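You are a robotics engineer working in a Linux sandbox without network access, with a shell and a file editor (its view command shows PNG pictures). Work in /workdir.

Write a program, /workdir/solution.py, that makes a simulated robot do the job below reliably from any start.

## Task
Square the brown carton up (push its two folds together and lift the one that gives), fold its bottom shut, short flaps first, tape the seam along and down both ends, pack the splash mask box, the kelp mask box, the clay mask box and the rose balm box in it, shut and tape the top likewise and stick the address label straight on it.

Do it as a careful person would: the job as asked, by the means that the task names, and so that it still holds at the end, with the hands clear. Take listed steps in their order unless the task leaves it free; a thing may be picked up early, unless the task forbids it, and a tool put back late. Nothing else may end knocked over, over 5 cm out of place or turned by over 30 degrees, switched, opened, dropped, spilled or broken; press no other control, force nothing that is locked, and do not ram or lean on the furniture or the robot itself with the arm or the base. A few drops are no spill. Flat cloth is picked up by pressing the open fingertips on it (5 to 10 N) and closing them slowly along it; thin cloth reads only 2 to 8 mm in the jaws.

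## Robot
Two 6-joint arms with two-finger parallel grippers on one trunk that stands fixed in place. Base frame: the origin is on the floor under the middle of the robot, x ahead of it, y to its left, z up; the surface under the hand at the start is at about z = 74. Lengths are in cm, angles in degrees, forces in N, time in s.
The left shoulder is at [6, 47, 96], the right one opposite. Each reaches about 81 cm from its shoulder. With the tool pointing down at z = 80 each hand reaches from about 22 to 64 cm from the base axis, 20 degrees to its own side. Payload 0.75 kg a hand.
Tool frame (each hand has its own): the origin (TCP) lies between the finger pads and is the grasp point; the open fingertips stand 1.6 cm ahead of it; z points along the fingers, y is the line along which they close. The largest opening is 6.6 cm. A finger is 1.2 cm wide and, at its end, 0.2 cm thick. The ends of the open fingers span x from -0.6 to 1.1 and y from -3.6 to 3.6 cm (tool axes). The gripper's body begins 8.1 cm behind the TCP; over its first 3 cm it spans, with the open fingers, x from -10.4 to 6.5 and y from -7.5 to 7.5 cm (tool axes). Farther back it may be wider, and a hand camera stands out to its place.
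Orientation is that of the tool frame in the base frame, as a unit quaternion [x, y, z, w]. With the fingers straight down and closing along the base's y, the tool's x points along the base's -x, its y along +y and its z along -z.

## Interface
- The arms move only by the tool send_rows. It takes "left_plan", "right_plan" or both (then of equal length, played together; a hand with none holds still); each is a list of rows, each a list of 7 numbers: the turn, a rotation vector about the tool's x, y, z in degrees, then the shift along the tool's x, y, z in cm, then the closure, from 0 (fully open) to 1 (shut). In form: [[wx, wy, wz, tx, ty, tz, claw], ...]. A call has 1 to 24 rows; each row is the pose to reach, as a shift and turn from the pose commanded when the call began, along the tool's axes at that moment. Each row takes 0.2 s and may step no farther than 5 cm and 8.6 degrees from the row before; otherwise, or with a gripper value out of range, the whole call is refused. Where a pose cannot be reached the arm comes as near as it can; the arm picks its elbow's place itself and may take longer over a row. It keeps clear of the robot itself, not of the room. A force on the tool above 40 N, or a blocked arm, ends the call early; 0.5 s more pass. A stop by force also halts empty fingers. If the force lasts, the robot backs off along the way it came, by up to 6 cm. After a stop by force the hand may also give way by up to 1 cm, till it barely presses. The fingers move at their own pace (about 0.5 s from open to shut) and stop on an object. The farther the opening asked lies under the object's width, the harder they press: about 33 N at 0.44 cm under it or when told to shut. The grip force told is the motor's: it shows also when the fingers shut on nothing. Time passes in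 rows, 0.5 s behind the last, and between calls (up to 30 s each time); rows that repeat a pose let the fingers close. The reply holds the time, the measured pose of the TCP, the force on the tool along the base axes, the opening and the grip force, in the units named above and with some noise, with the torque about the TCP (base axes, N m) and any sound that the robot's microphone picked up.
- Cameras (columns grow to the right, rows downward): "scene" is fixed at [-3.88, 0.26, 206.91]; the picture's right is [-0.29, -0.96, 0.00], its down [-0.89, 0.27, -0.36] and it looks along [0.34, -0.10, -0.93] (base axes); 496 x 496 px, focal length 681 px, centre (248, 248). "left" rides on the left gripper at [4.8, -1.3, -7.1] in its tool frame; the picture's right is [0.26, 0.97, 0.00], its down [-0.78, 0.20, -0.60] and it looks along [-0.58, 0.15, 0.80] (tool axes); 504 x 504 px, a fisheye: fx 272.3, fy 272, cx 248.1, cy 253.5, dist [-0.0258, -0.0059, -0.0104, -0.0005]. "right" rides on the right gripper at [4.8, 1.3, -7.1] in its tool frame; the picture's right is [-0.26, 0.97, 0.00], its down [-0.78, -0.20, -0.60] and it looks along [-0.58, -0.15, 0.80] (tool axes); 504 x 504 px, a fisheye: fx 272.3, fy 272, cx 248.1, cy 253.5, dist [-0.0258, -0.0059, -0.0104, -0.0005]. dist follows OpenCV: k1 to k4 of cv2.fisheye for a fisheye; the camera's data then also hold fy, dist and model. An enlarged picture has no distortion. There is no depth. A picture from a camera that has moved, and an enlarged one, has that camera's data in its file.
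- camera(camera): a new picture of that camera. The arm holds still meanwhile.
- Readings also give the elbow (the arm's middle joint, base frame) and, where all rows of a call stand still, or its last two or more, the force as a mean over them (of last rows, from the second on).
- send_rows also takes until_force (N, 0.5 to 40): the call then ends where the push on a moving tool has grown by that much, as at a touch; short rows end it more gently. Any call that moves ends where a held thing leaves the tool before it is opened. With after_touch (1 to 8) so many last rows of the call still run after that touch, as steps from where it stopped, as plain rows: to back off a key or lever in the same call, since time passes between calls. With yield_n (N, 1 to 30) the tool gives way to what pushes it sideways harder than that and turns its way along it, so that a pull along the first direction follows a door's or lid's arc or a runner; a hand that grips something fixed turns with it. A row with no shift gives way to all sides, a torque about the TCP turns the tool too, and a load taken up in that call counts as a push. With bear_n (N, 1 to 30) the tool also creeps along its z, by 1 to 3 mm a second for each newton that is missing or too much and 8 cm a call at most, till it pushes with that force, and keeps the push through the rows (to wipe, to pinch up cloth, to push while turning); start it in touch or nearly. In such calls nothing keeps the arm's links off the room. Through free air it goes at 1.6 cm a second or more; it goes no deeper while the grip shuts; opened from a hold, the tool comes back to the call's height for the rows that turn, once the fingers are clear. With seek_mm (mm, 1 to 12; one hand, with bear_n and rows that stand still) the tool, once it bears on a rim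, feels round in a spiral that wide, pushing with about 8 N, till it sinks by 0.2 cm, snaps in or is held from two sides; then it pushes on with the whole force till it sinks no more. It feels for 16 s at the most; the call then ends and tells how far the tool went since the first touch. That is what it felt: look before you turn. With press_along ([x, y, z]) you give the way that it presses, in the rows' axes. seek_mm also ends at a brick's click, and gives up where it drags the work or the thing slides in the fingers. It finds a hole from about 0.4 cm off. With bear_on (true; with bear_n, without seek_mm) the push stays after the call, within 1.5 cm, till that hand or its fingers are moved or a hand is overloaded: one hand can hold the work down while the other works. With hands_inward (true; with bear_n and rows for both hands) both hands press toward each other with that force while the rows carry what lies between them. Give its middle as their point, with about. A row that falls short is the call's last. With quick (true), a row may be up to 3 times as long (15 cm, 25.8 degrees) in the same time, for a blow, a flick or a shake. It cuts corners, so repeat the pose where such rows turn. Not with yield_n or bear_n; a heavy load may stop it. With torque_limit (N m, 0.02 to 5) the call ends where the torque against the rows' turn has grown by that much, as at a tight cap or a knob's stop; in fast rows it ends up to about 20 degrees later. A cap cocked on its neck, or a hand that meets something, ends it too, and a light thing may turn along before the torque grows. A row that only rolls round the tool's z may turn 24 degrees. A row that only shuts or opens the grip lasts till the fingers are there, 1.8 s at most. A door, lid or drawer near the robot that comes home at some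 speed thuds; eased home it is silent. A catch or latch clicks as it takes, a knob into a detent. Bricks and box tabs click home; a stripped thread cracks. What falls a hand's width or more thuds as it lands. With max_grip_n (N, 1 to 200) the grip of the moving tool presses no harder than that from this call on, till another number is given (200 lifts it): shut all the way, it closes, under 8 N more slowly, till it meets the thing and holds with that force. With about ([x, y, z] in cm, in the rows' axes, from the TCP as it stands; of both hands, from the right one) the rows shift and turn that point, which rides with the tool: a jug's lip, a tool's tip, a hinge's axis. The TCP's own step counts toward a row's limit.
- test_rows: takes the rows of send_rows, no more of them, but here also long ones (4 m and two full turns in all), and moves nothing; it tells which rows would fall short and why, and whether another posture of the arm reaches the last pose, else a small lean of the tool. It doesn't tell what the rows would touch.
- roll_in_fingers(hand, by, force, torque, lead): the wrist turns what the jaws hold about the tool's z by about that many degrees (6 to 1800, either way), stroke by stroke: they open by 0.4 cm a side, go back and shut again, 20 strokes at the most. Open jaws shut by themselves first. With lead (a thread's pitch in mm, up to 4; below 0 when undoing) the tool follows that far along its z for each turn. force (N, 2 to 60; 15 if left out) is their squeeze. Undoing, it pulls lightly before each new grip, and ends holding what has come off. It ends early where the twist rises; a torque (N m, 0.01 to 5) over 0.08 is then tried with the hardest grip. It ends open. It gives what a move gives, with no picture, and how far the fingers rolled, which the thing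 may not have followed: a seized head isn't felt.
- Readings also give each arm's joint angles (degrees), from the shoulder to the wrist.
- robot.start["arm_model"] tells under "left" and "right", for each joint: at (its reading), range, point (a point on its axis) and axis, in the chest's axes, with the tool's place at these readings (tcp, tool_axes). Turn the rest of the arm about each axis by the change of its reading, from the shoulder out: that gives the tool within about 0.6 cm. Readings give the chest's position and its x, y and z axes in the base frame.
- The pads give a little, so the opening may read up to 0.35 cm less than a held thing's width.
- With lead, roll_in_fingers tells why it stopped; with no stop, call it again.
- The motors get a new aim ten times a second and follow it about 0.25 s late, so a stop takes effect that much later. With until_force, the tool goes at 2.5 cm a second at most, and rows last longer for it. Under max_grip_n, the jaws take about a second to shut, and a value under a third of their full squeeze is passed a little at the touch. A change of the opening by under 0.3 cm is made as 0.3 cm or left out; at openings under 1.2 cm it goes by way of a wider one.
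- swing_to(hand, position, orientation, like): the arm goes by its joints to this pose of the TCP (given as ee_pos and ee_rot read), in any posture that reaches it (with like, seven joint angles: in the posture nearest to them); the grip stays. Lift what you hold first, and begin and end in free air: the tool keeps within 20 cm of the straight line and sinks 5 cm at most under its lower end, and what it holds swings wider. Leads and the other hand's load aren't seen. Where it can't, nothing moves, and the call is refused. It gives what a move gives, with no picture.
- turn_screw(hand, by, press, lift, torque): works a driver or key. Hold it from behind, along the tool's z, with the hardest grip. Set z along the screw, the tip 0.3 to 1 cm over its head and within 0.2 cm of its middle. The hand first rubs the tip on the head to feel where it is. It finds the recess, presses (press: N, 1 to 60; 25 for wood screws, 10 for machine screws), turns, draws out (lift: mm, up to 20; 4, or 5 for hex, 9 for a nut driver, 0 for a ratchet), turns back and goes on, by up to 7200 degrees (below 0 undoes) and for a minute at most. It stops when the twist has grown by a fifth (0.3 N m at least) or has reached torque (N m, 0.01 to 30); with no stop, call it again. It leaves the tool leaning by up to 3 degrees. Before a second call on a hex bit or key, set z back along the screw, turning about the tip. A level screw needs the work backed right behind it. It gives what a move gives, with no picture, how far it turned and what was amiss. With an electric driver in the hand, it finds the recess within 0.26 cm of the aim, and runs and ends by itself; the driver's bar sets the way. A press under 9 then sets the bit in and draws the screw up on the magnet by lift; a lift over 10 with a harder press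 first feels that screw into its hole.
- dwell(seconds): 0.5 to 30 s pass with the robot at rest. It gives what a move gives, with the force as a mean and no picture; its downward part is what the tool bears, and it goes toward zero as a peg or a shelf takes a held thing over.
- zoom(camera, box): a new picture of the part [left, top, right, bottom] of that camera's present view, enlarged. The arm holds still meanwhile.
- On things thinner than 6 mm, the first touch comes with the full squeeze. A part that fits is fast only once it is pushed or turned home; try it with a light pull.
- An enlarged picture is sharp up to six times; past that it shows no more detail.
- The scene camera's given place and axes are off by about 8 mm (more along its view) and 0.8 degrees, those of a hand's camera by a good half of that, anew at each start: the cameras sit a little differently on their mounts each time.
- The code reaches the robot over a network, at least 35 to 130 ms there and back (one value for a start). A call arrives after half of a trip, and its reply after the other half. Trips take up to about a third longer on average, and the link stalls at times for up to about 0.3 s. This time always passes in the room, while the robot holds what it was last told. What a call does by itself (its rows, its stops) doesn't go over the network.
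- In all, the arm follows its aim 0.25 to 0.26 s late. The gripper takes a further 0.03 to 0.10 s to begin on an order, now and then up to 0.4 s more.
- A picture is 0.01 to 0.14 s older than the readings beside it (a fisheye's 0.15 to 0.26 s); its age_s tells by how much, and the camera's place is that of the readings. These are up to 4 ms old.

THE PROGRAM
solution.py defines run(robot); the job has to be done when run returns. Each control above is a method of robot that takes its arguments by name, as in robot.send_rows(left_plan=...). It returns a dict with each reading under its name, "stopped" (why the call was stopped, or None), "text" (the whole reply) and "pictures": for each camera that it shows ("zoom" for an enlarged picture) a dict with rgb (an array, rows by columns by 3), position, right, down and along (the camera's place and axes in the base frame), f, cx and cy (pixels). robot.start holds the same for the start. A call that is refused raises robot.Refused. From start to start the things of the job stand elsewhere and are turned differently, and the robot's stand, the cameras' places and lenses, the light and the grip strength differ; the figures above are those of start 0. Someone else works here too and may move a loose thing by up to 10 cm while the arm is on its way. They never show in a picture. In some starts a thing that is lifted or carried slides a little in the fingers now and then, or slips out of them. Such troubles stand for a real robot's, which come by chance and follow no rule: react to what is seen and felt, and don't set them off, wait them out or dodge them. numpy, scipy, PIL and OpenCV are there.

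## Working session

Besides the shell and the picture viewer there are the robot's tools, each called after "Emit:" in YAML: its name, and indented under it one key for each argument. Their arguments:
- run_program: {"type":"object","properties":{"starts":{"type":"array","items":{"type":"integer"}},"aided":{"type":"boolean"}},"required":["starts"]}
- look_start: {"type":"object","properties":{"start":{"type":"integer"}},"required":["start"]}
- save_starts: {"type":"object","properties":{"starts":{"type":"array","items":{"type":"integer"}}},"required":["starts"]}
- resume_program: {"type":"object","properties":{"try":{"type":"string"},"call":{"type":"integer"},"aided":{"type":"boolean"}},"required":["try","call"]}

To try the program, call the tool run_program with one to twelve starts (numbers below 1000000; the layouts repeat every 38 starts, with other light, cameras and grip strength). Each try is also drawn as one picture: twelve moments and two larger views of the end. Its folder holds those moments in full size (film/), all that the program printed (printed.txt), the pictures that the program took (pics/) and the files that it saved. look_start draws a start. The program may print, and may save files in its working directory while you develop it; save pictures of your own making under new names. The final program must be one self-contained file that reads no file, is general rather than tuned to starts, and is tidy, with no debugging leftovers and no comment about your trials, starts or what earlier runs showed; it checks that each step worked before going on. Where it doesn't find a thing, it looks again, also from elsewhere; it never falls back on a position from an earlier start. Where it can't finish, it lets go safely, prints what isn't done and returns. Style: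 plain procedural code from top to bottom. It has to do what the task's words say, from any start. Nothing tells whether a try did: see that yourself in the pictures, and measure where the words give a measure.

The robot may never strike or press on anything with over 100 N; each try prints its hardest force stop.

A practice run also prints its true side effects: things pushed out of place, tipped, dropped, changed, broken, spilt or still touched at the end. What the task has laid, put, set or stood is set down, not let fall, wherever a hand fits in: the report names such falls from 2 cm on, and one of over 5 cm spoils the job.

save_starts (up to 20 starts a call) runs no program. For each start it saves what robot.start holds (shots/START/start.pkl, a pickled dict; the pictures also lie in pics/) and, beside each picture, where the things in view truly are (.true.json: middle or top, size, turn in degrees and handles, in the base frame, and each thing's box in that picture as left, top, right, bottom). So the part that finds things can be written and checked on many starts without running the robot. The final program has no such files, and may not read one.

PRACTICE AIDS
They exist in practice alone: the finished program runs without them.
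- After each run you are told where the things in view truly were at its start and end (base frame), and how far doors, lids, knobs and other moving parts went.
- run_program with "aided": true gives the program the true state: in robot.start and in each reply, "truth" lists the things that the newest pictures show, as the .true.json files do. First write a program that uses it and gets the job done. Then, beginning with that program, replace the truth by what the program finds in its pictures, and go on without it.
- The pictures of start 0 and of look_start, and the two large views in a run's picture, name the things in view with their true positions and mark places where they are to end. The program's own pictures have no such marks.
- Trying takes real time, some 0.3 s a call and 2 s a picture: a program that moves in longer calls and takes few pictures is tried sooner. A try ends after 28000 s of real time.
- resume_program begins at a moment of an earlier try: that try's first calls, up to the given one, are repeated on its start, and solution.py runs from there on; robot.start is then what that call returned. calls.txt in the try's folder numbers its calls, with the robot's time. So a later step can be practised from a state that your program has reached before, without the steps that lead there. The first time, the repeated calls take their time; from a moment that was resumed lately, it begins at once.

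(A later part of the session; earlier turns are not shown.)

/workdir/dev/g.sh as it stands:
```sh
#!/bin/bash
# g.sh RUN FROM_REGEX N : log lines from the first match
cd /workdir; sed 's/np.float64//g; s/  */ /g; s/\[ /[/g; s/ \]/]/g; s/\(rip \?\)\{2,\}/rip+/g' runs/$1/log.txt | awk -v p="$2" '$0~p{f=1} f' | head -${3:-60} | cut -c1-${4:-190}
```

View /workdir/view/a.png

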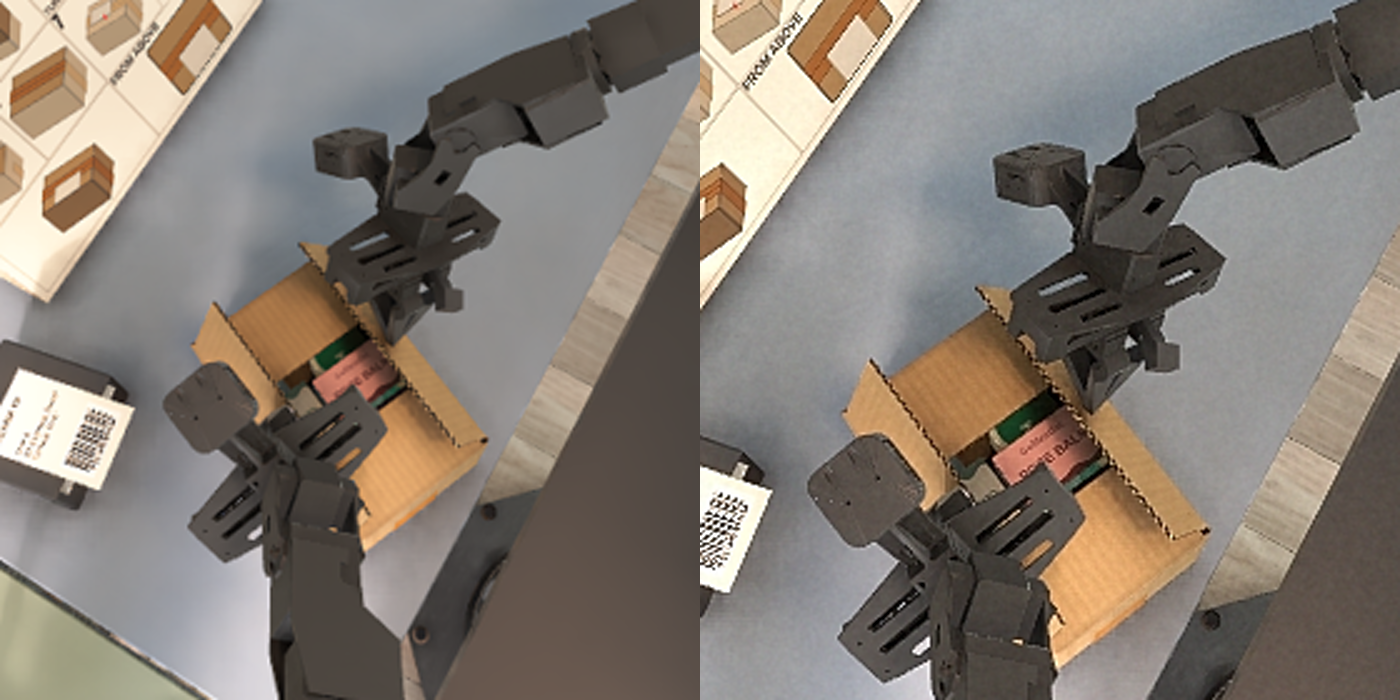

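```bash
cd /workdir; cat src/i_tape.py
```

```text
# ---------------------------------------------------------------- the tape gun

HANDLE, HANDLE_END, HANDLE_SIZE, GUN_WEIGHT = vec(-8.6, -2.7, -0.7), vec(-16, -2.7, 0), 2.2, 4
LOOSE = 14  # a grip in which the gun turns by its own weight
WALL_WAY, TOP_WAY = END + ROLLER_RADIUS - 0.2, TOP + ROLLER_RADIUS - 0.2  # where the roller's axle goes


def gun_grip(x, around=()):
    """The right hand's working grip on the gun that lies flat at x, as slanted as the wrist allows, or None."""
    for slant, skew in product(range(30, -1, -3), (0, 3, -3, 6, -6)) if len(x) == 3 else ():
        pose = attach(on_table('gun', x), (HANDLE, about_z(skew) @ about_y(-slant) @ tool(-Z, X)))
        if leeway('right', [shifted(pose, 16 * Z), pose]) > 0.5 and gap_between(hand_parts(pose, 6.6), around) > 0:
            return pose
    return None


def at_home():
    off = S.spot['gun'][:3] - S.home
    return not perched('gun') and norm(off[:2]) < 3 and abs(wrap(off[2])) < 15


def held_gun(change=np.zeros(6)):
    """The gun's pose in the right hand, turned about the handle and shifted by that change."""
    place, axes = attach(pose_of('right'), invert(S.hold['right']))
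    turned = axes @ turn(change[:3])
    return place + axes @ (HANDLE + change[3:]) - turned @ HANDLE, turned


def hold_gun(frame):
    S.hold['right'], S.carrying['right'] = attach(invert(frame), pose_of('right')), 'gun'
    place, axes = invert(S.hold['right'])
    S.load['right'], S.point['right'] = placed(GUN, place, axes), place + axes @ ROLLER


def take_gun():
    """Lifts the gun by its handle; its head then droops. False if it had moved or was missed."""
    park('left')
    grip('right', 0)
    if not approach('gun', 'right', shifted(gun_grip(S.spot['gun'], others('gun')), 3 * Z)):
        return False
    pose = gun_grip(S.spot['gun'], others('gun'))
    if not pose:
        return False
    travel('right', shifted(pose, 6 * Z))
    settle('right')
    go({'right': pose}, step=1.5)
    grip('right', 1, LOOSE)
    status('right', 'gripped') #dev
    if not holds('right', HANDLE_SIZE):
        grip('right', 0)
        shift('right', 10 * Z)
        return False
    hold_gun(on_table('gun', S.spot['gun']))
    S.home, S.borrowed = S.home if S.borrowed or at_home() else S.spot['gun'], True
    del S.parts['gun']
    droop = 44 - np.degrees(np.arccos(-S.hold['right'][1][2, 2]))
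    move({'right': shifted(pose, 21 * sin(droop) * Z)}, step=1.5, pushes={'right': GUN_WEIGHT / 2 * Z})
    status('right', 'drooped %d' % droop) #dev
    grip('right', 1)
    move({'right': shifted(pose, 16 * Z)}, step=2, pushes={'right': GUN_WEIGHT * Z})
    status('right', S.reply['right_finger_force']) #dev
    hold_gun(held_gun(vec(0, droop, 0, 0, 0, 0)))
    return True


def end_grip(x, slant, side, by=0 * Z):
    """The right hand, either way round, on the handle's end of the gun that lies at x on either face."""
    place, axes = on_table('gun', x)
    level = axes * vec(1, *[np.sign(axes[2, 2])] * 2)
    return leaning('right', place + axes @ HANDLE_END + by, level @ about_y(-slant) @ tool(-Z, side * X), 2, 35)


def hanging_way(x):
    """Which way round to take the handle's end of the gun that lies at x, and how to lift it, or None."""
    end, face = attach(on_table('gun', x), (HANDLE_END, np.eye(3)))[0], np.sign(on_table('gun', x)[1][2, 2])
    inward = (shoulder('right') - end) * vec(1, 1, 0)
    for dip, side, slant, reach in product((1.6, 0.6), (-face, face), (15, 0, 30, -15, -30), (52, 44)):
        top = 33 * Z + max(0, norm(inward) - reach) * unit(inward)
        way = [end_grip(x, slant, side, share * top - dip * Z) for share in (0, 0.3, 1)]
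        if workable('right', way[0], others('gun'), 4.6) and leeway('right', way) > 0.5:
            return side, way
    return None


def homing_way(side):
    """The way of the gun that hangs by its handle's end: its nose is swung forward and set down, and
    the handle is lowered till it lies at home."""
    arc = [(8, 32), (8, 32), (8, 26), (2, 22), (-2, 18), (-2, 8), (0, -1.6)]
    ways = [[end_grip(S.home, slant - 25 * (k == 0), side, ahead * heading(S.home[2]) + up * Z)
             for k, (ahead, up) in enumerate(arc)] for slant in (30, 20, 10, 0)]
    return max(ways, key=lambda way: min(0.8, leeway('right', way)))


def right_gun(side, way):
    """Brings a gun that lies askew home: it hangs loosely by its handle's end, is turned round if it
    had fallen on its other face, and is laid down nose first."""
    flipped = on_table('gun', S.spot['gun'])[1][2, 2] < 0
    log('right_gun', S.spot['gun'], side, flipped) #dev
    park('left')
    grip('right', 0.3)
    pose = approach('gun', 'right', way[0])
    if not pose:
        return
    go({'right': pose}, step=1.5)
    grip('right', 1, LOOSE)
    status('right', 'gripped') #dev
    if HANDLE_SIZE - 0.5 < width('right') < 3.9:  # leaning jaws meet the handle's corners
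        S.hold['right'], S.carrying['right'], S.borrowed = (0 * Z, np.eye(3)), 'gun', True
        S.load['right'] = rigid(drum(0, 0, 7, (0, 28)))
        del S.parts['gun']
        move({'right': way[1:]}, step=2, pushes={'right': GUN_WEIGHT * Z})
        status('right', 'hangs'); S.robot.camera(camera='scene'); S.robot.camera(camera='right') #dev
        travel('right', homing_way(side)[0])
        way = homing_way(-side if flipped else side)
        swing({'right': [inverse('right', way[0])]})
        status('right', 'home'); S.robot.camera(camera='right') #dev
        grip('right', 1)
        move({'right': way[1:]}, step=1.5, hold=1, pushes={'right': 0 * Z})
        status('right', 'laid') #dev
        S.spot['gun'] = S.home
    let_go('right', 0.3)
    shift('right', 10 * Z, step=2.5)
    seek('gun')


def fetch_gun():
    for _ in range(7):
        if gun_grip(S.spot['gun'], others('gun')):
            if take_gun():
                return
        elif hanging_way(S.spot['gun']):
            right_gun(*hanging_way(S.spot['gun']))
        elif not drag('gun', hanging_way, GUN_WEIGHT):
            break
    raise Failed('the tape gun cannot be taken up')


def see_gun():
    """Measures how the gun sits in the hand."""
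    views = glance(held_gun()[0], 22, *HANDS)
    x, support = max((fit(lambda x: placed(GUN, *held_gun(x)), (0, droop, 0, 0, 0, 0), (3, 4, 3, 0.4, 0.1, 0.3),
                          views, others()) for droop in range(-15, 16, 5)), key=lambda result: result[1])
    log('  gun fit', x, '%.2f' % support) #dev
    if support < 0.3:
        raise Failed('the tape gun does not sit in the hand as it should')
    hold_gun(held_gun(x))


def return_gun():
    """Lays the gun back where it was, head first."""
    park('left')
    pose = gun_grip(S.home)
    travel('right', shifted(pose, 14 * Z))
    go({'right': shifted(pose, 8 * Z)})
    move({'right': pose}, step=1.2, hold=1, pushes={'right': 0 * Z})
    let_go('right')
    note('gun', S.home)
    shift('right', 10 * Z, step=2.5)
    confirm('gun', glance(on_table('gun', S.home)[0], 22, 'right'))
    S.borrowed = not at_home()


def gun_frame(frame, spot, lean):
    """The gun's pose with its roller at a spot of the carton; it leans forward by `lean`."""
    axes = frame[1] @ about_y(-lean) @ np.column_stack([-Z, X, -Y])
    return frame[0] + frame[1] @ spot - axes @ ROLLER, axes


def holding_pose(frame, height=0.0):
    """The left hand's open fingertips on both long flaps."""
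    return by_tip(frame[0] + frame[1] @ vec(-6.5, 0, TOP + 0.5 + height), frame[1] @ tool(0.6 * X - Z, -X))


def steadying_pose(frame, height=0.0):
    """The left hand's shut fingertips on the far long flap, beside the tape."""
    return by_tip(frame[0] + frame[1] @ vec(-3, 5.6, TOP + 0.5 + height), frame[1] @ tool(vec(0.4, -1.05, -1), Y))


def hold_flaps(frame):
    go({'left': holding_pose(frame, 5.5)})
    work({'left': [holding_pose(frame, height) for height in (4.5, 3.5, 2.5, 1.5, 0.7, 0)]}, 16)
    move({'left': holding_pose(frame)}, hold=2, pushes={'left': -16 * Z})
    status('left', 'holding'); tell() #dev
    if lag('left')[2] < -0.9:
        raise Failed('the long flaps do not shut')


def roll(frame, *steps):
    """Takes the roller through points of the seam's plane, each with the gun's lean, a push along the
    carton and one down. Returns how often the tape was heard to run off the roll."""
    before = S.heard.count('rip')
    for x, z, lean, along, down in steps:
        S.side = np.clip(S.side + 2 * lag('right') @ frame[1][:, 1], -3, 3)
        if not move({'right': attach(gun_frame(frame, vec(x, 0, z), lean), S.hold['right'])}, step=0.8, angle=4,
                    pushes={'right': frame[1] @ vec(along, S.side, GUN_WEIGHT - down)}) or norm(lag('right')) > 3.5:
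            raise Failed('the tape gun caught on something')
    h = S.heard; where('%.1f %.1f %d r%d' % (x, z, lean, h.count('rip') - before)); S.heard = h #dev
    return S.heard.count('rip') - before


def roll_on_wall(frame, end, heights, lean):
    """Presses the roller on the far (1) or near (-1) wall and rolls it through these heights, harder
    if no tape runs off. Returns where along the carton it went (the gun gives in the grip) and the push."""
    x = end * WALL_WAY
    for push in -end * vec(4, 5.5, 7):
        roll(frame, (x + 0.7 * end, heights[0], lean, 0, 0), *[(x, heights[0], lean, push, 0)] * 2)
        pressed = x - end * np.clip(end * lag('right') @ frame[1][:, 0], 0, 1.2)
        if roll(frame, *((pressed, z, lean, push, 0) for z in heights)):
            return pressed, push
        roll(frame, (x + end, heights[-1], lean, 0, 0))
        see_gun()
    raise Failed('the tape does not stick to the end of the carton')


def lay_tape(frame):
    """One strip up the far end, along the seam and down the near end, where it is cut."""
    S.side, S.heard, way = 0, '', frame
    roll(way, (WALL_WAY + 4, 0.7, -5, 0, 0))
    settle('right')
    x, push = roll_on_wall(way, 1, (0.7, 2.2, 4), -5)
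    roll(way, (x, 5.5, -5, push, 0), (x, 6.8, -5, -3, 0), (12.4, 8.8, -5, 0, 0), (10, 8.8, -5, 0, 0))
    for _ in range(2):  # the top's height is felt with the roller
        roll(way, (9, TOP_WAY, -5, -1, 7))
        way = shifted(way, -np.clip(lag('right')[2], -0.6, 0.6) * Z)
    first = roll(way, *((x, TOP_WAY, -5, -2, 7) for x in (7.5, 5, 2, -2)))
    ease('left')
    shift('left', 5 * Z - 3 * frame[1][:, 0])
    grip('left', 1)
    move({'left': [steadying_pose(frame, 8), steadying_pose(frame, 1.5)]})
    move({'left': steadying_pose(frame)}, step=0.5, hold=2, pushes={'left': -14 * Z})
    second = roll(way, (-4.5, TOP_WAY, 0, -1, 7), (-7, TOP_WAY, 10, -1, 6), (-9, TOP_WAY, 25, -1, 5),
                  (-10.5, TOP_WAY, 40, -1, 4.5), (-11.3, TOP_WAY, 44, -2, 2))
    roll(way, (-13, 7, 54, -1, 0))
    for x in (-13.5, -14.2, -14.9, -15.6):
        roll(way, (x, 4.9, 68, -1, 0))
        if lag('right')[2] > -0.6:
            break
    x, push = roll_on_wall(way, -1, (4.9, 3.6, 2.4), 68)
    whole = min(first, second) >= 2 and 'snap' not in S.heard
    roll(way, (x, 1.4, 68, push, 0), *((x, 1.4, lean, 2.5, 0) for lean in (50, 36, 24)),
         (-WALL_WAY - 3, 1.4, 24, 0, 0), (-WALL_WAY - 7, 3, 24, 0, 0), (-WALL_WAY - 7, 12, 24, 0, 0))
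    ease('left')
    shift('left', 8 * Z)
    log('heard', first, second, S.heard) #dev
    if not whole:
        raise Failed('the tape broke on its way')


STRIP = block((-10, 10), (-2.4, 2.4), (TOP - 0.02, TOP))


def tape_seam():
    """Holds the long flaps shut, tapes them, puts the gun back and looks at the strip."""
    if S.stance not in S.taped:
        slide_carton(S.taping)
        fetch_gun()
        frame = carton_frame()
        travel('right', attach(gun_frame(frame, vec(END + 8, 0, TOP + 4), -10), S.hold['right']))
        grip('left', 0)
        travel('left', holding_pose(frame, 8))
        hold_flaps(frame)
        note_carton(S.spot['carton'], S.stance, S.corner, SHUT)
        see_gun()
        lay_tape(frame)
        S.taped.add(S.stance)
        return_gun()
    for _ in range(2):
        if S.borrowed:
            fetch_gun()
            return_gun()
    note_carton(S.spot['carton'], S.stance, S.corner, SHUT)
    views = see_carton()
    x, support = max((fit(lambda x: [(STRIP, *attach(carton_frame(), (x[0] * Y, about_z(x[1]))))], (side, 0), (0.5, 2), views)
                      for side in (0, 1, -1)), key=lambda result: result[1])
    log('strip', x, '%.2f' % support) #dev
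    if support < 0.3 or abs(x[0]) > 1.6:
        S.taped.remove(S.stance)
        raise Failed('the tape does not lie along the seam')
```

```bash
cd /workdir; for s in 125 128 134; do echo "#### $s"; grep -n "TROUBLE\|^==" runs/123_start$s/log.txt | cut -c1-100 | tr '\n' ';'; echo; done; dev/g.sh 123_start128 "== 8" 70 150
```

```text
#### 125
1:== 0 find the things 0.0 cpu 0;16:== 1 plan the room 194.8 cpu 52;18:== 2 square the carton up 201.0 cpu 58;59:== 3 fold its bottom shut 439.1 cpu 67;83:== 4 tape the bottom 668.0 cpu 76;102:TROUBLE the tape gun caught on something 774.8;135:== 5 turn the carton over 1014.6 cpu 100;153:== 6 pack the boxes 1129.5 cpu 110;191:== 7 fold the top shut 1410.2 cpu 117;204:== 8 tape the top 1589.8 cpu 120;238:== 9 stick the label on 1814.5 cpu 131;
#### 128
1:== 0 find the things 0.0 cpu 0;16:== 1 plan the room 194.4 cpu 53;18:== 2 square the carton up 200.2 cpu 58;60:== 3 fold its bottom shut 406.4 cpu 66;84:== 4 tape the bottom 630.2 cpu 71;112:TROUBLE the gun slipped out of the fingers 776.6;126:== 5 turn the carton over 900.6 cpu 99;144:== 6 pack the boxes 1013.5 cpu 109;182:== 7 fold the top shut 1311.3 cpu 116;195:== 8 tape the top 1490.4 cpu 118;234:TROUBLE the tape broke on its way 1680.6;270:== 9 stick the label on 1930.0 cpu 146;
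#### 134
1:== 0 find the things 0.0 cpu 0;16:== 1 plan the room 198.0 cpu 53;18:== 2 square the carton up 204.2 cpu 58;65:== 3 fold its bottom shut 490.3 cpu 69;89:== 4 tape the bottom 724.9 cpu 74;117:== 5 turn the carton over 905.6 cpu 84;135:== 6 pack the boxes 1016.8 cpu 86;158:TROUBLE the kelp mask box slipped out of the fingers 1193.0;185:TROUBLE the left hand has no free way 1410.9;193:TROUBLE the left hand has no free way 1465.3;205:== 7 fold the top shut 1545.5 cpu 105;218:== 8 tape the top 1726.1 cpu 107;254:TROUBLE the tape broke on its way 1916.8;287:== 9 stick the label on 2166.8 cpu 134;
== 8 tape the top 1490.4 cpu 118
slide [40. -10.5 -34.] room 1.9 [4.62 15.26 0.]
0 span -0.2 [-0.35 -0.32 0.14] [-0.12 0.21 0.01]
 1515.9 C[35.1, -9.8, 79.7]y162t90 ftf=53 kbf=90 ktf=53 kw=90 lbf=90 ltf=87 lw=90 rtf=87 rw=90
3 span -0.2 [-0.46 -0.54 0.12] [0.03 -0.12 -0.06]
 1520.2 C[36.1, -16.8, 79.7]y146t90 ftf=53 kbf=90 ktf=53 kw=90 lbf=90 ltf=87 lw=90 rtf=87 rw=90
see 1538.9 [39.85 -10.09 -33.18] corner 89.7 [51. 64. 53. 84.] 0.56
 true 1538.9 C[36.0, -16.9, 79.7]y146t90 ftf=53 kbf=90 ktf=53 kw=90 lbf=90 ltf=87 lw=90 rtf=87 rw=90
confirm 1554.3 gun True [59.39 -40.1 8.17] d [-0. 0.01 -0.2] 0.67
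gripped t1560.6 r tip[52.1 -43.8 74.92] lag[-0.04 -0.04 -0.1] r[0.2 -0.6 0.] push[0. 0. 0.] F[2.3 -0.3 0.7] w2.24 q[2. 30. 113. 12. 16. 160.] 
drooped 22 t1562.4 r tip[52.03 -44. 82.71] lag[0.04 0.16 -0.05] r[-0.2 -0.4 -0.] push[0. 0. 2.] F[-0.1 0.1 -4.8] w2.21 q[2. 19. 112. 7. 28. 166.] 
22.9 t1565.2 r tip[51.89 -44.13 90.79] lag[0.18 0.31 -0.11] r[-0.3 -0.4 -0.1] push[0. 0. 4.] F[0.2 -0.5 -5.5] w2.18 q[2. 10. 107. 4. 42. 168.] 
holding t1589.6 l tip[34.34 -6.74 86.03] lag[0.07 0.21 -0.04] r[-0.5 -0.1 -0.1] push[0. 0. -16.] F[4.8 -6.7 13.9] w6.56 q[68. 39. 73. -25. 44. 49.] 
 1589.6 C[36.0, -16.9, 79.7]y146t90 ftf=90 ktf=90 kw=90 ltf=90 lw=90 rtf=90 rw=90
 gun fit [-1.39 3.89 3.44 0.34 -0.09 0.55] 0.61
16.4 0.7 -5 r0 [16.5 -0.7 0.7] L-6 ax [0. 0.] mine [16.2 -0.3 0.2] F [3. 4. -4.] w 2.18 
12.4 0.7 -5 r0 [13. -0.5 0.7] L-5 ax [0. 0.] mine [12.1 0.1 0.4] F [6. 3. -4.] w 2.21 
12.1 4.0 -5 r0 [13.1 -0.4 3.8] L-3 ax [-1. 0.] mine [11.6 -0. 3.7] F [4. 0. -6.] w 2.24 
13.4 4.0 -5 r0 [14.1 -0.6 4.2] L-5 ax [0. -0.] mine [13.5 -0.1 4.] F [-2. -4. -4.] w 2.18 
 gun fit [-0.58 0.04 0.32 -0. -0.02 0.1] 0.63
12.4 0.7 -5 r0 [13.1 -0.2 0.5] L-3 ax [-1. 0.] mine [11.3 0.2 0.6] F [6. 3. -4.] w 2.27 
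11.3 4.0 -5 r2 [12.9 -0.8 3.4] L-1 ax [2. 1.] mine [10.6 -0. 3.6] F [5. 0. -6.] w 2.34 rip+
10.0 8.8 -5 r1 [10.7 -0.6 8.3] L-5 ax [-1. 1.] mine [10.2 -0.2 8.2] F [3. 4. -3.] w 2.18 iprip+
9.0 6.8 -5 r1 [9.5 -0.6 6.9] L-6 ax [-3. 1.] mine [9.2 -0.2 6.7] F [3. 3. 2.] w 2.18 iprip+
9.0 6.8 -5 r0 [9.2 -0.7 6.9] L-6 ax [-0. 1.] mine [9. -0.1 6.6] F [2. 2. 1.] w 2.18 iprip+
-2.0 6.8 -5 r4 [-2.2 -0.5 6.8] L-6 ax [-2. 1.] mine [-2.4 -0.1 6.5] F [2. 2. 3.] w 2.18 iprip+
-11.3 6.8 44 r4 [-10.2 -0.5 6.8] L47 ax [-2. 1.] mine [-10.7 0.1 6.5] F [2. -2. 0.] w 2.21 iprip+
-13.0 7.0 54 r0 [-12.2 -0.5 6.3] L55 ax [-3. -0.] mine [-12.2 0. 6.4] F [3. -4. -5.] w 2.18 iprip+
-13.5 4.9 68 r0 [-12.4 -0.5 4.2] L69 ax [-3. 0.] mine [-12.4 0.1 4.6] F [3. -3. -3.] w 2.18 iprip+
-12.4 4.9 68 r1 [-12.3 -2. 1.9] L62 ax [-12. -4.] mine [-10.6 0.1 4.6] F [-6. 4. -6.] w 2.37 iprip+
-11.2 2.4 68 r0 [-12.5 -2.9 -0.8] L59 ax [-16. -5.] mine [-9.9 0. 2.4] F [-5. 0. -4.] w 2.46 iprip+
-13.4 2.4 68 r0 [-14.4 -3.2 -1.] L59 ax [-17. -5.] mine [-11.9 -0.1 2.1] F [3. -2. -4.] w 2.46 iprip+
 gun fit [6.06 -15.49 -1.8 0.12 0.07 0.32] 0.53
-12.4 4.9 68 r1 [-11.9 1.3 1.6] L62 ax [-1. -4.] mine [-10.1 -0.1 4.6] F [-5. 3. -6.] w 2.5 iprip+
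 ! 1664.3 {'heard': 'snap, rip'}
-11.2 2.4 68 r1 [-12. 1. -0.9] L60 ax [-1. -4.] mine [-9.7 0.1 2.5] F [-7. -0. -2.] w 2.56 nap, rip
 ! 1675.2 {'heard': 'snap'}
-19.4 12.0 24 r1 [-20.1 1.1 10.6] L20 ax [-2. -3.] mine [-18.3 -0.4 10.8] F [0. 1. -7.] w 2.3 pripsnap
heard 4 4 rip+snap, rip+snap
TROUBLE the tape broke on its way 1680.6
 t1680.6 l tip[40.35 -3.62 93.74] lag[0.06 -0.14 0.25] r[0.3 0.6 -0.1] push[0. 0. 0.] F[1.3 -1.1 -0.3] w0.0 q[43. 37. 69. 50. 57. -111.] 
 t1680.6 r tip[20.69 5.24 109.05] lag[-0.69 0.83 1.02] r[-1.8 -2.8 0.1] push[0.2 0.3 4.] F[0.2 0.1 -5.4] w2.3 q[88. 8. 91. -56. 46. 38.] 
confirm 1715.2 gun True [60.54 -39.85 7.23] d [1.06 0.11 0.67] 0.67
see 1731.4 [39.78 -9.99 -33.3] corner 89.8 [76. 58. 79. 89.] 0.42
 true 1731.4 C[35.9, -16.8, 79.7]y146t90 ftf=90 ktf=90 kw=90 ltf=90 lw=90 rtf=90 rw=90
confirm 1759.6 gun True [60.54 -39.86 7.27] d [-0. -0.01 0.04] 0.69
gripped t1768.5 r tip[52.98 -43.53 75.] lag[0.16 0.05 -0.18] r[0.1 -0.3 -0.1] push[0. 0. 0.] F[2.4 0.2 -0.6] w2.21 q[3. 31. 111. 9. 17. 165.] 
drooped 22 t1770.2 r tip[52.98 -43.6 82.75] lag[0.16 0.06 0.22] r[-0.2 0.1 0.2] push[0. 0. 2.] F[0. 0.8 -6.3] w2.21 q[3. 21. 109. 5. 30. 168.] 
22.4 t1772.9 r tip[53.01 -43.75 90.65] lag[0.13 0.23 0.21] r[-0.4 0.1 0.1] push[0. 0. 4.] F[0.2 -0.5 -6.1] w2.18 q[3. 13. 104. 3. 43. 170.] 
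holding t1797.5 l tip[34.34 -6.41 86.] lag[0.01 -0.01 -0.01] r[-0.1 0.3 0.2] push[0. 0. -16.] F[0.4 -4.4 15.2] w6.56 q[68. 38. 73. -24. 45. 48.] 
 1797.5 C[35.9, -16.8, 79.7]y146t90 ftf=90 ktf=90 kw=90 ltf=90 lw=90 rtf=90 rw=90
 gun fit [-1.14 4.68 2.66 0.26 -0.09 0.53] 0.63
16.4 0.7 -5 r0 [16.6 -0.9 0.3] L-6 ax [-1. 1.] mine [16.1 -0.4 -0.1] F [4. 3. -4.] w 2.18 
12.4 0.7 -5 r1 [13. -0.6 0.5] L-4 ax [1. 0.] mine [12. -0. 0.9] F [6. 2. -4.] w 2.21 rip
12.0 4.0 -5 r0 [13.2 -0.6 3.4] L-2 ax [1. 0.] mine [11.2 0. 4.2] F [5. 0. -7.] w 2.27 rip
13.4 4.0 -5 r0 [13.7 -0.6 4.1] L-5 ax [-0. 0.] mine [13.1 0. 4.6] F [-4. -3. -6.] w 2.18 rip
 gun fit [-0.77 -0.7 -0.24 0.75 0.05 0.06] 0.67
12.4 0.7 -5 r0 [13.1 -0.4 0.7] L-2 ax [2. -0.] mine [10.9 0.2 0.9] F [7. 3. -4.] w 2.3 rip
11.2 4.0 -5 r1 [13.1 -0.7 3.7] L1 ax [-0. 1.] mine [10.1 -0.2 4.1] F [4. 0. -6.] w 2.34 rip+
10.0 8.8 -5 r1 [10.7 -0.3 8.8] L-4 ax [-3. 0.] mine [10. -0.1 8.8] F [2. 3. -4.] w 2.18 iprip+
9.0 6.8 -5 r1 [9.5 -0.7 6.8] L-4 ax [-0. 0.] mine [8.8 -0.4 6.9] F [2. 3. 1.] w 2.18 iprip+
9.0 6.8 -5 r0 [9.1 -0.6 6.9] L-5 ax [-2. 1.] mine [8.7 -0.4 6.8] F [-0. -0. -1.] w 2.18 iprip+
-2.0 6.8 -5 r3 [-2.4 -0.1 6.9] L-6 ax [-2. 0.] mine [-2.9 -0.1 6.8] F [2. 2. 0.] w 2.18 iprip+
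-11.3 6.8 44 r4 [-11.1 -0.2 6.6] L45 ax [-2. 0.] mine [-11.6 0.2 6.5] F [2. -2. -4.] w 2.18 iprip+
-13.0 7.0 54 r0 [-12.1 0.1 7.4] L57 ax [-1. -0.] mine [-12.4 0.4 7.5] F [2. -3. -5.] w 2.18 iprip+
-13.5 4.9 68 r0 [-12.3 0. 5.4] L71 ax [-2. -1.] mine [-12.6 0.3 5.5] F [2. -3. -4.] w 2.18 iprip+
-12.4 4.9 68 r0 [-12.1 -1.3 2.7] L64 ax [-8. -3.] mine [-10.8 0.2 5.3] F [-8. 4. -6.] w 2.37 iprip+
-11.2 2.4 68 r1 [-12.1 -2.3 -0.1] L61 ax [-13. -5.] mine [-10.2 0.1 3.1] F [-6. -0. -2.] w 2.46 iprip+
 ! 1866.0 {'heard': 'snap'}
-19.4 12.0 24 r0 [-20. 0.4 10.9] L21 ax [-4. -2.] mine [-18.5 -0.3 11.5] F [1. -2. -6.] w 2.27 pripsnap
```

```bash
cd /workdir; for r in runs/123_*; do echo "$r $(grep -E '^[0-9]+\.[0-9] t[0-9]' $r/log.txt | cut -d' ' -f1 | tr '\n' ' ')"; sed 's/np.float64//g; s/  */ /g; s/\[ /[/g; s/ \]/]/g' $r/log.txt | grep -E '^(1[0-3]\.[0-9] 4.0 -5|-1[0-9.]* 2.4 68|-12.4 4.9 68|heard|strip)' | sed -E 's/(rip ?)+/r+/g' | cut -c1-105; done
```

```text
runs/123_start114 
runs/123_start117 21.9 
11.8 4.0 -5 r0 [12.9 0.1 3.5] L-1 ax [-0. 1.] mine [11.1 -0.2 3.6] F [2. -2. -6.] w 2.24 
13.4 4.0 -5 r0 [14.4 0.3 3.8] L-3 ax [-1. 0.] mine [13.5 -0.2 3.8] F [-4. -4. -6.] w 2.18 
11.2 4.0 -5 r2 [12.9 -0.3 3.4] L0 ax [1. 2.] mine [10.1 -0.2 3.6] F [2. -3. -6.] w 2.38 r+
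-12.4 4.9 68 r0 [-12.4 -1.3 2.6] L64 ax [-9. -3.] mine [-11.1 0.2 5.] F [-7. 4. -4.] w 2.35 ipr+
-11.2 2.4 68 r0 [-12.5 -2.5 -0.7] L61 ax [-14. -5.] mine [-10.4 -0.1 2.4] F [-5. 1. -2.] w 2.45 ipr+
-13.4 2.4 68 r0 [-14.7 -2.6 -1.1] L60 ax [-14. -4.] mine [-12.6 -0.2 2.1] F [2. -3. -3.] w 2.45 ipr+
-12.4 4.9 68 r1 [-12.3 0.7 2.1] L63 ax [0. 0.] mine [-10.7 0. 4.9] F [-6. 2. -6.] w 2.41 ipr+
-11.2 2.4 68 r1 [-12.2 0.1 -0.8] L61 ax [-2. -1.] mine [-10.1 -0. 2.6] F [-5. -1. -3.] w 2.52 ipr+
heard 4 4 r+snap
str+[0.08 0.55] 0.46
runs/123_start122 32.5 32.9 
11.9 4.0 -5 r2 [12.4 0.3 3.9] L-2 ax [-1. -0.] mine [11.6 -0.1 3.9] F [2. -2. -7.] w 2.19 r+
-12.4 4.9 68 r1 [-12.7 0.1 4.8] L72 ax [1. -0.] mine [-12.3 0.2 5.1] F [-8. 2. -4.] w 2.19 ipr+
-12.3 2.4 68 r1 [-12.5 -0.1 2.4] L72 ax [1. -0.] mine [-12.1 0.1 2.8] F [-6. 0. -2.] w 2.19 ipr+
heard 4 4 r+snap
str+[0.06 0.06] 0.53
12.2 4.0 -5 r2 [12.5 0.2 4.4] L-3 ax [0. 0.] mine [11.9 0. 4.2] F [5. -0. -6.] w 2.19 ipr+
-12.4 4.9 68 r1 [-12.6 -0.1 4.4] L71 ax [0. 0.] mine [-11.9 0.3 5.] F [-7. 1. -4.] w 2.19 ipr+
-11.9 2.4 68 r2 [-12.7 -0.6 1.4] L69 ax [-0. -0.] mine [-11.5 -0.1 2.6] F [-6. -1. -2.] w 2.21 ipr+
heard 4 4 r+snap
str+[-0.01 -0.11] 0.56
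runs/123_start125 32.6 32.6 32.4 
11.9 4.0 -5 r2 [12.6 -0.7 4.2] L-1 ax [0. -0.] mine [11.5 -0.1 4.2] F [3. -2. -6.] w 2.18 ipr+
-12.4 4.9 68 r1 [-9.8 -0.2 6.9] L76 ax [-1. -1.] mine [-9.9 0.4 6.5] F [-3. 3. -3.] w 2.18 ipr+
12.1 4.0 -5 r2 [12.5 -0.5 4.] L-4 ax [-1. -0.] mine [11.9 -0.1 3.9] F [4. -1. -5.] w 2.18 ipr+
-12.4 4.9 68 r1 [-12.5 -0.4 5.] L72 ax [1. 0.] mine [-12.2 0.3 5.2] F [-9. 2. -5.] w 2.18 ipr+
-12.2 2.4 68 r1 [-12.5 -0.7 2.4] L71 ax [-0. 0.] mine [-12. 0.1 2.9] F [-7. 0. -2.] w 2.21 ipr+
heard 4 4 r+snap
str+[0.08 -0.04] 0.50
12.1 4.0 -5 r1 [12.6 -0.5 4.1] L-3 ax [-1. 0.] mine [11.6 0.1 4.1] F [4. 1. -6.] w 2.21 r+
-12.4 4.9 68 r1 [-12.6 -1.1 3.9] L69 ax [-2. 0.] mine [-11.7 0.3 4.9] F [-9. 3. -4.] w 2.21 ipr+
-11.7 2.4 68 r1 [-12.7 -2.5 0.5] L65 ax [-9. -3.] mine [-11. 0. 2.5] F [-5. 0. -3.] w 2.27 ipr+
heard 4 4 r+snap
str+[-0.01 -0.] 0.53
runs/123_start126 32.9 33.3 
12.0 4.0 -5 r2 [12.5 -1.3 4.9] L-2 ax [-1. 0.] mine [11.6 -0.2 4.4] F [1. -5. -7.] w 2.21 ipr+
-12.4 4.9 68 r1 [-12.7 -0.6 5.1] L71 ax [-1. 0.] mine [-12.5 0.3 5.3] F [-9. 4. -4.] w 2.21 ipr+
-12.4 2.4 68 r1 [-12.8 -1.2 2.7] L71 ax [-3. -1.] mine [-12.3 0.1 2.9] F [-6. 0. -2.] w 2.21 ipr+
heard 4 4 r+snap
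str+[0.11 0.66] 0.48
11.8 4.0 -5 r2 [12.6 -1. 4.4] L-2 ax [-4. -0.] mine [11.6 -0.2 3.9] F [4. 1. -7.] w 2.18 r+
-12.4 4.9 68 r1 [-12.6 -0.5 5.3] L71 ax [-2. -1.] mine [-12.4 0.3 5.4] F [-10. 3. -5.] w 2.19 ipr+
-12.4 2.4 68 r1 [-12.6 -0.7 2.5] L70 ax [-1. -0.] mine [-12.2 -0. 2.9] F [-6. -1. -2.] w 2.21 ipr+
heard 4 4 r+snap
str+[-0.04 0.19] 0.51
runs/123_start128 23.0 22.8 22.9 22.4 
11.5 4.0 -5 r2 [12.9 -1. 4.3] L-0 ax [1. 2.] mine [10.6 -0. 4.2] F [3. -2. -6.] w 2.3 r+
-12.4 4.9 68 r1 [-12.4 -1.4 3.2] L65 ax [-9. -2.] mine [-11.3 0.4 5.3] F [-5. 3. -5.] w 2.27 ipr+
-11.3 2.4 68 r0 [-12.6 -2.5 0.3] L63 ax [-13. -4.] mine [-10.9 -0. 2.8] F [-6. -0. -1.] w 2.3 ipr+
-13.4 2.4 68 r0 [-14.6 -2.9 0.2] L63 ax [-14. -4.] mine [-12.9 -0.3 2.6] F [2. -2. -3.] w 2.34 ipr+
-12.4 4.9 68 r0 [-11.8 0.2 4.] L69 ax [-2. -1.] mine [-11.5 0.1 5.] F [-8. 4. -4.] w 2.34 ipr+
-11.5 2.4 68 r1 [-11.5 0. 1.9] L69 ax [-2. -2.] mine [-11. 0.1 3.] F [-8. 0. -2.] w 2.37 ipr+
heard 3 4 r+snap
str+[0.06 -0.27] 0.40
12.1 4.0 -5 r0 [13.1 -0.4 3.8] L-3 ax [-1. 0.] mine [11.6 -0. 3.7] F [4. 0. -6.] w 2.24 
13.4 4.0 -5 r0 [14.1 -0.6 4.2] L-5 ax [0. -0.] mine [13.5 -0.1 4.] F [-2. -4. -4.] w 2.18 
11.3 4.0 -5 r2 [12.9 -0.8 3.4] L-1 ax [2. 1.] mine [10.6 -0. 3.6] F [5. 0. -6.] w 2.34 r+
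-12.4 4.9 68 r1 [-12.3 -2. 1.9] L62 ax [-12. -4.] mine [-10.6 0.1 4.6] F [-6. 4. -6.] w 2.37 ipr+
-11.2 2.4 68 r0 [-12.5 -2.9 -0.8] L59 ax [-16. -5.] mine [-9.9 0. 2.4] F [-5. 0. -4.] w 2.46 ipr+
-13.4 2.4 68 r0 [-14.4 -3.2 -1.] L59 ax [-17. -5.] mine [-11.9 -0.1 2.1] F [3. -2. -4.] w 2.46 ipr+
-12.4 4.9 68 r1 [-11.9 1.3 1.6] L62 ax [-1. -4.] mine [-10.1 -0.1 4.6] F [-5. 3. -6.] w 2.5 ipr+
-11.2 2.4 68 r1 [-12. 1. -0.9] L60 ax [-1. -4.] mine [-9.7 0.1 2.5] F [-7. -0. -2.] w 2.56 nap, r+
heard 4 4 r+snap, r+snap
12.0 4.0 -5 r0 [13.2 -0.6 3.4] L-2 ax [1. 0.] mine [11.2 0. 4.2] F [5. 0. -7.] w 2.27 r+
13.4 4.0 -5 r0 [13.7 -0.6 4.1] L-5 ax [-0. 0.] mine [13.1 0. 4.6] F [-4. -3. -6.] w 2.18 r+
11.2 4.0 -5 r1 [13.1 -0.7 3.7] L1 ax [-0. 1.] mine [10.1 -0.2 4.1] F [4. 0. -6.] w 2.34 r+
-12.4 4.9 68 r0 [-12.1 -1.3 2.7] L64 ax [-8. -3.] mine [-10.8 0.2 5.3] F [-8. 4. -6.] w 2.37 ipr+
-11.2 2.4 68 r1 [-12.1 -2.3 -0.1] L61 ax [-13. -5.] mine [-10.2 0.1 3.1] F [-6. -0. -2.] w 2.46 ipr+
heard 3 4 r+snap
str+[-0.01 0.03] 0.44
runs/123_start129 32.2 32.8 
12.0 4.0 -5 r2 [12.2 -0.4 3.4] L-3 ax [-0. 0.] mine [11.6 -0.1 3.6] F [3. -2. -6.] w 2.2 r+
-12.4 4.9 68 r1 [-12.8 -0.5 4.5] L71 ax [-1. 0.] mine [-12.1 0.2 4.9] F [-8. 3. -5.] w 2.2 ipr+
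-12.1 2.4 68 r1 [-12.8 -1. 2.] L70 ax [-2. -0.] mine [-11.8 0. 2.7] F [-7. -1. -1.] w 2.2 ipr+
heard 4 4 r+snap
str+[0.04 0.5] 0.57
12.1 4.0 -5 r1 [12.2 -0.5 3.2] L-3 ax [-0. 1.] mine [11.8 -0.1 3.4] F [4. 0. -7.] w 2.2 r+
-12.4 4.9 68 r1 [-12.7 -0.9 4.4] L72 ax [-1. 1.] mine [-12.1 0.2 4.7] F [-10. 3. -6.] w 2.2 ipr+
-12.1 2.4 68 r1 [-12.7 -1.1 1.6] L70 ax [-2. 1.] mine [-11.9 -0. 2.2] F [-7. 0. -2.] w 2.2 ipr+
heard 4 4 r+snap
str+[-0.01 -0.02] 0.57
runs/123_start130 32.9 32.2 
12.3 4.0 -5 r2 [11.8 -0.4 4.9] L-4 ax [0. -0.] mine [12.1 -0.1 4.3] F [3. -3. -6.] w 2.18 ipr+
-12.4 4.9 68 r1 [-13.2 -0.6 4.6] L71 ax [-1. -1.] mine [-11.9 0.2 5.] F [-9. 3. -4.] w 2.18 ipr+
-11.9 2.4 68 r1 [-13.3 -0.7 2.2] L69 ax [-1. -1.] mine [-11.7 0.1 2.9] F [-7. -0. -2.] w 2.21 ipr+
heard 4 4 r+snap
str+[0.04 0.74] 0.39
11.8 4.0 -5 r0 [11.9 -0.6 4.1] L-1 ax [-0. 0.] mine [11.6 -0.2 4.] F [4. 1. -6.] w 2.18 r+
13.4 4.0 -5 r0 [13.5 -0.2 4.5] L-1 ax [-1. -1.] mine [13.3 -0. 4.3] F [-3. -4. -4.] w 2.18 r+
11.8 4.0 -5 r2 [11.9 -0.6 4.3] L-0 ax [3. -0.] mine [11.3 -0. 4.1] F [6. 1. -6.] w 2.21 ipr+
-12.4 4.9 68 r1 [-13.2 -0.5 4.9] L72 ax [-0. -1.] mine [-12.1 0.1 5.3] F [-10. 2. -5.] w 2.21 ipr+
-12.1 2.4 68 r1 [-13.2 -0.8 2.2] L71 ax [-1. -1.] mine [-12. 0.1 2.9] F [-8. 0. -3.] w 2.21 ipr+
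heard 4 4 r+snap
str+[-0.05 0.26] 0.49
runs/123_start132 31.5 
12.4 4.0 -5 r2 [12.3 -0.6 4.8] L-3 ax [0. -1.] mine [12.1 -0. 4.2] F [3. -2. -6.] w 2.2 ipr+
-12.4 4.9 68 r1 [-12.8 -0.5 5.] L72 ax [-1. -0.] mine [-11.8 0.4 5.] F [-7. 3. -4.] w 2.2 ipr+
-11.8 2.4 68 r1 [-12.6 -0.9 2.4] L70 ax [-1. -1.] mine [-11.5 0. 2.7] F [-8. 1. -3.] w 2.2 ipr+
heard 4 4 r+, r+snap
str+[0.08 0.26] 0.54
runs/123_start134 30.9 31.2 31.1 
12.1 4.0 -5 r2 [12.5 0.1 4.7] L-2 ax [-1. -0.] mine [11.6 0.1 4.4] F [4. -3. -6.] w 2.23 ipr+
-12.4 4.9 68 r1 [-12.6 -0.7 4.4] L71 ax [-2. 1.] mine [-11.8 0.3 5.] F [-9. 2. -4.] w 2.2 ipr+
-11.8 2.4 68 r1 [-12.7 -1.9 1.4] L69 ax [-6. 0.] mine [-11.4 0. 2.6] F [-6. -1. -2.] w 2.23 ipr+
heard 4 4 r+, r+snap
str+[0.03 0.06] 0.55
12.0 4.0 -5 r1 [12.3 -0.4 4.3] L-4 ax [0. 0.] mine [11.8 -0.2 4.] F [4. 0. -6.] w 2.2 r+
-12.4 4.9 68 r0 [-12.9 -2.7 2.7] L65 ax [-11. -2.] mine [-10.7 0.2 4.8] F [-7. 2. -6.] w 2.23 ipr+
-11.2 2.4 68 r0 [-13. -4.2 -0.] L63 ax [-17. -4.] mine [-10.1 0. 2.5] F [-5. -1. -2.] w 2.26 ipr+
-13.4 2.4 68 r0 [-14.9 -4.4 -0.3] L63 ax [-18. -4.] mine [-11.9 -0.2 2.1] F [2. -3. -4.] w 2.26 ipr+
-12.4 4.9 68 r1 [-12.5 0.3 2.8] L66 ax [1. 1.] mine [-9.9 0. 4.8] F [-6. 3. -6.] w 2.26 ipr+
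-11.2 2.4 68 r1 [-12.5 0.4 0.7] L66 ax [2. 0.] mine [-9.8 0.1 2.6] F [-8. -1. -2.] w 2.26 ipr+
heard 4 4 r+snap, r+snap, r+snap
12.2 4.0 -5 r2 [12.1 0.1 4.4] L-4 ax [-1. 0.] mine [11.7 -0. 4.] F [4. 1. -6.] w 2.2 r+
-12.4 4.9 68 r1 [-13. -0.5 3.9] L70 ax [-0. 1.] mine [-12. 0.2 4.7] F [-9. 2. -6.] w 2.2 ipr+
-12.0 2.4 68 r2 [-12.9 -0.8 1.1] L68 ax [-1. 1.] mine [-11.7 -0. 2.3] F [-7. -2. -2.] w 2.23 ipr+
heard 4 4 r+snap, r+snap
str+[0. -0.1] 0.59
```

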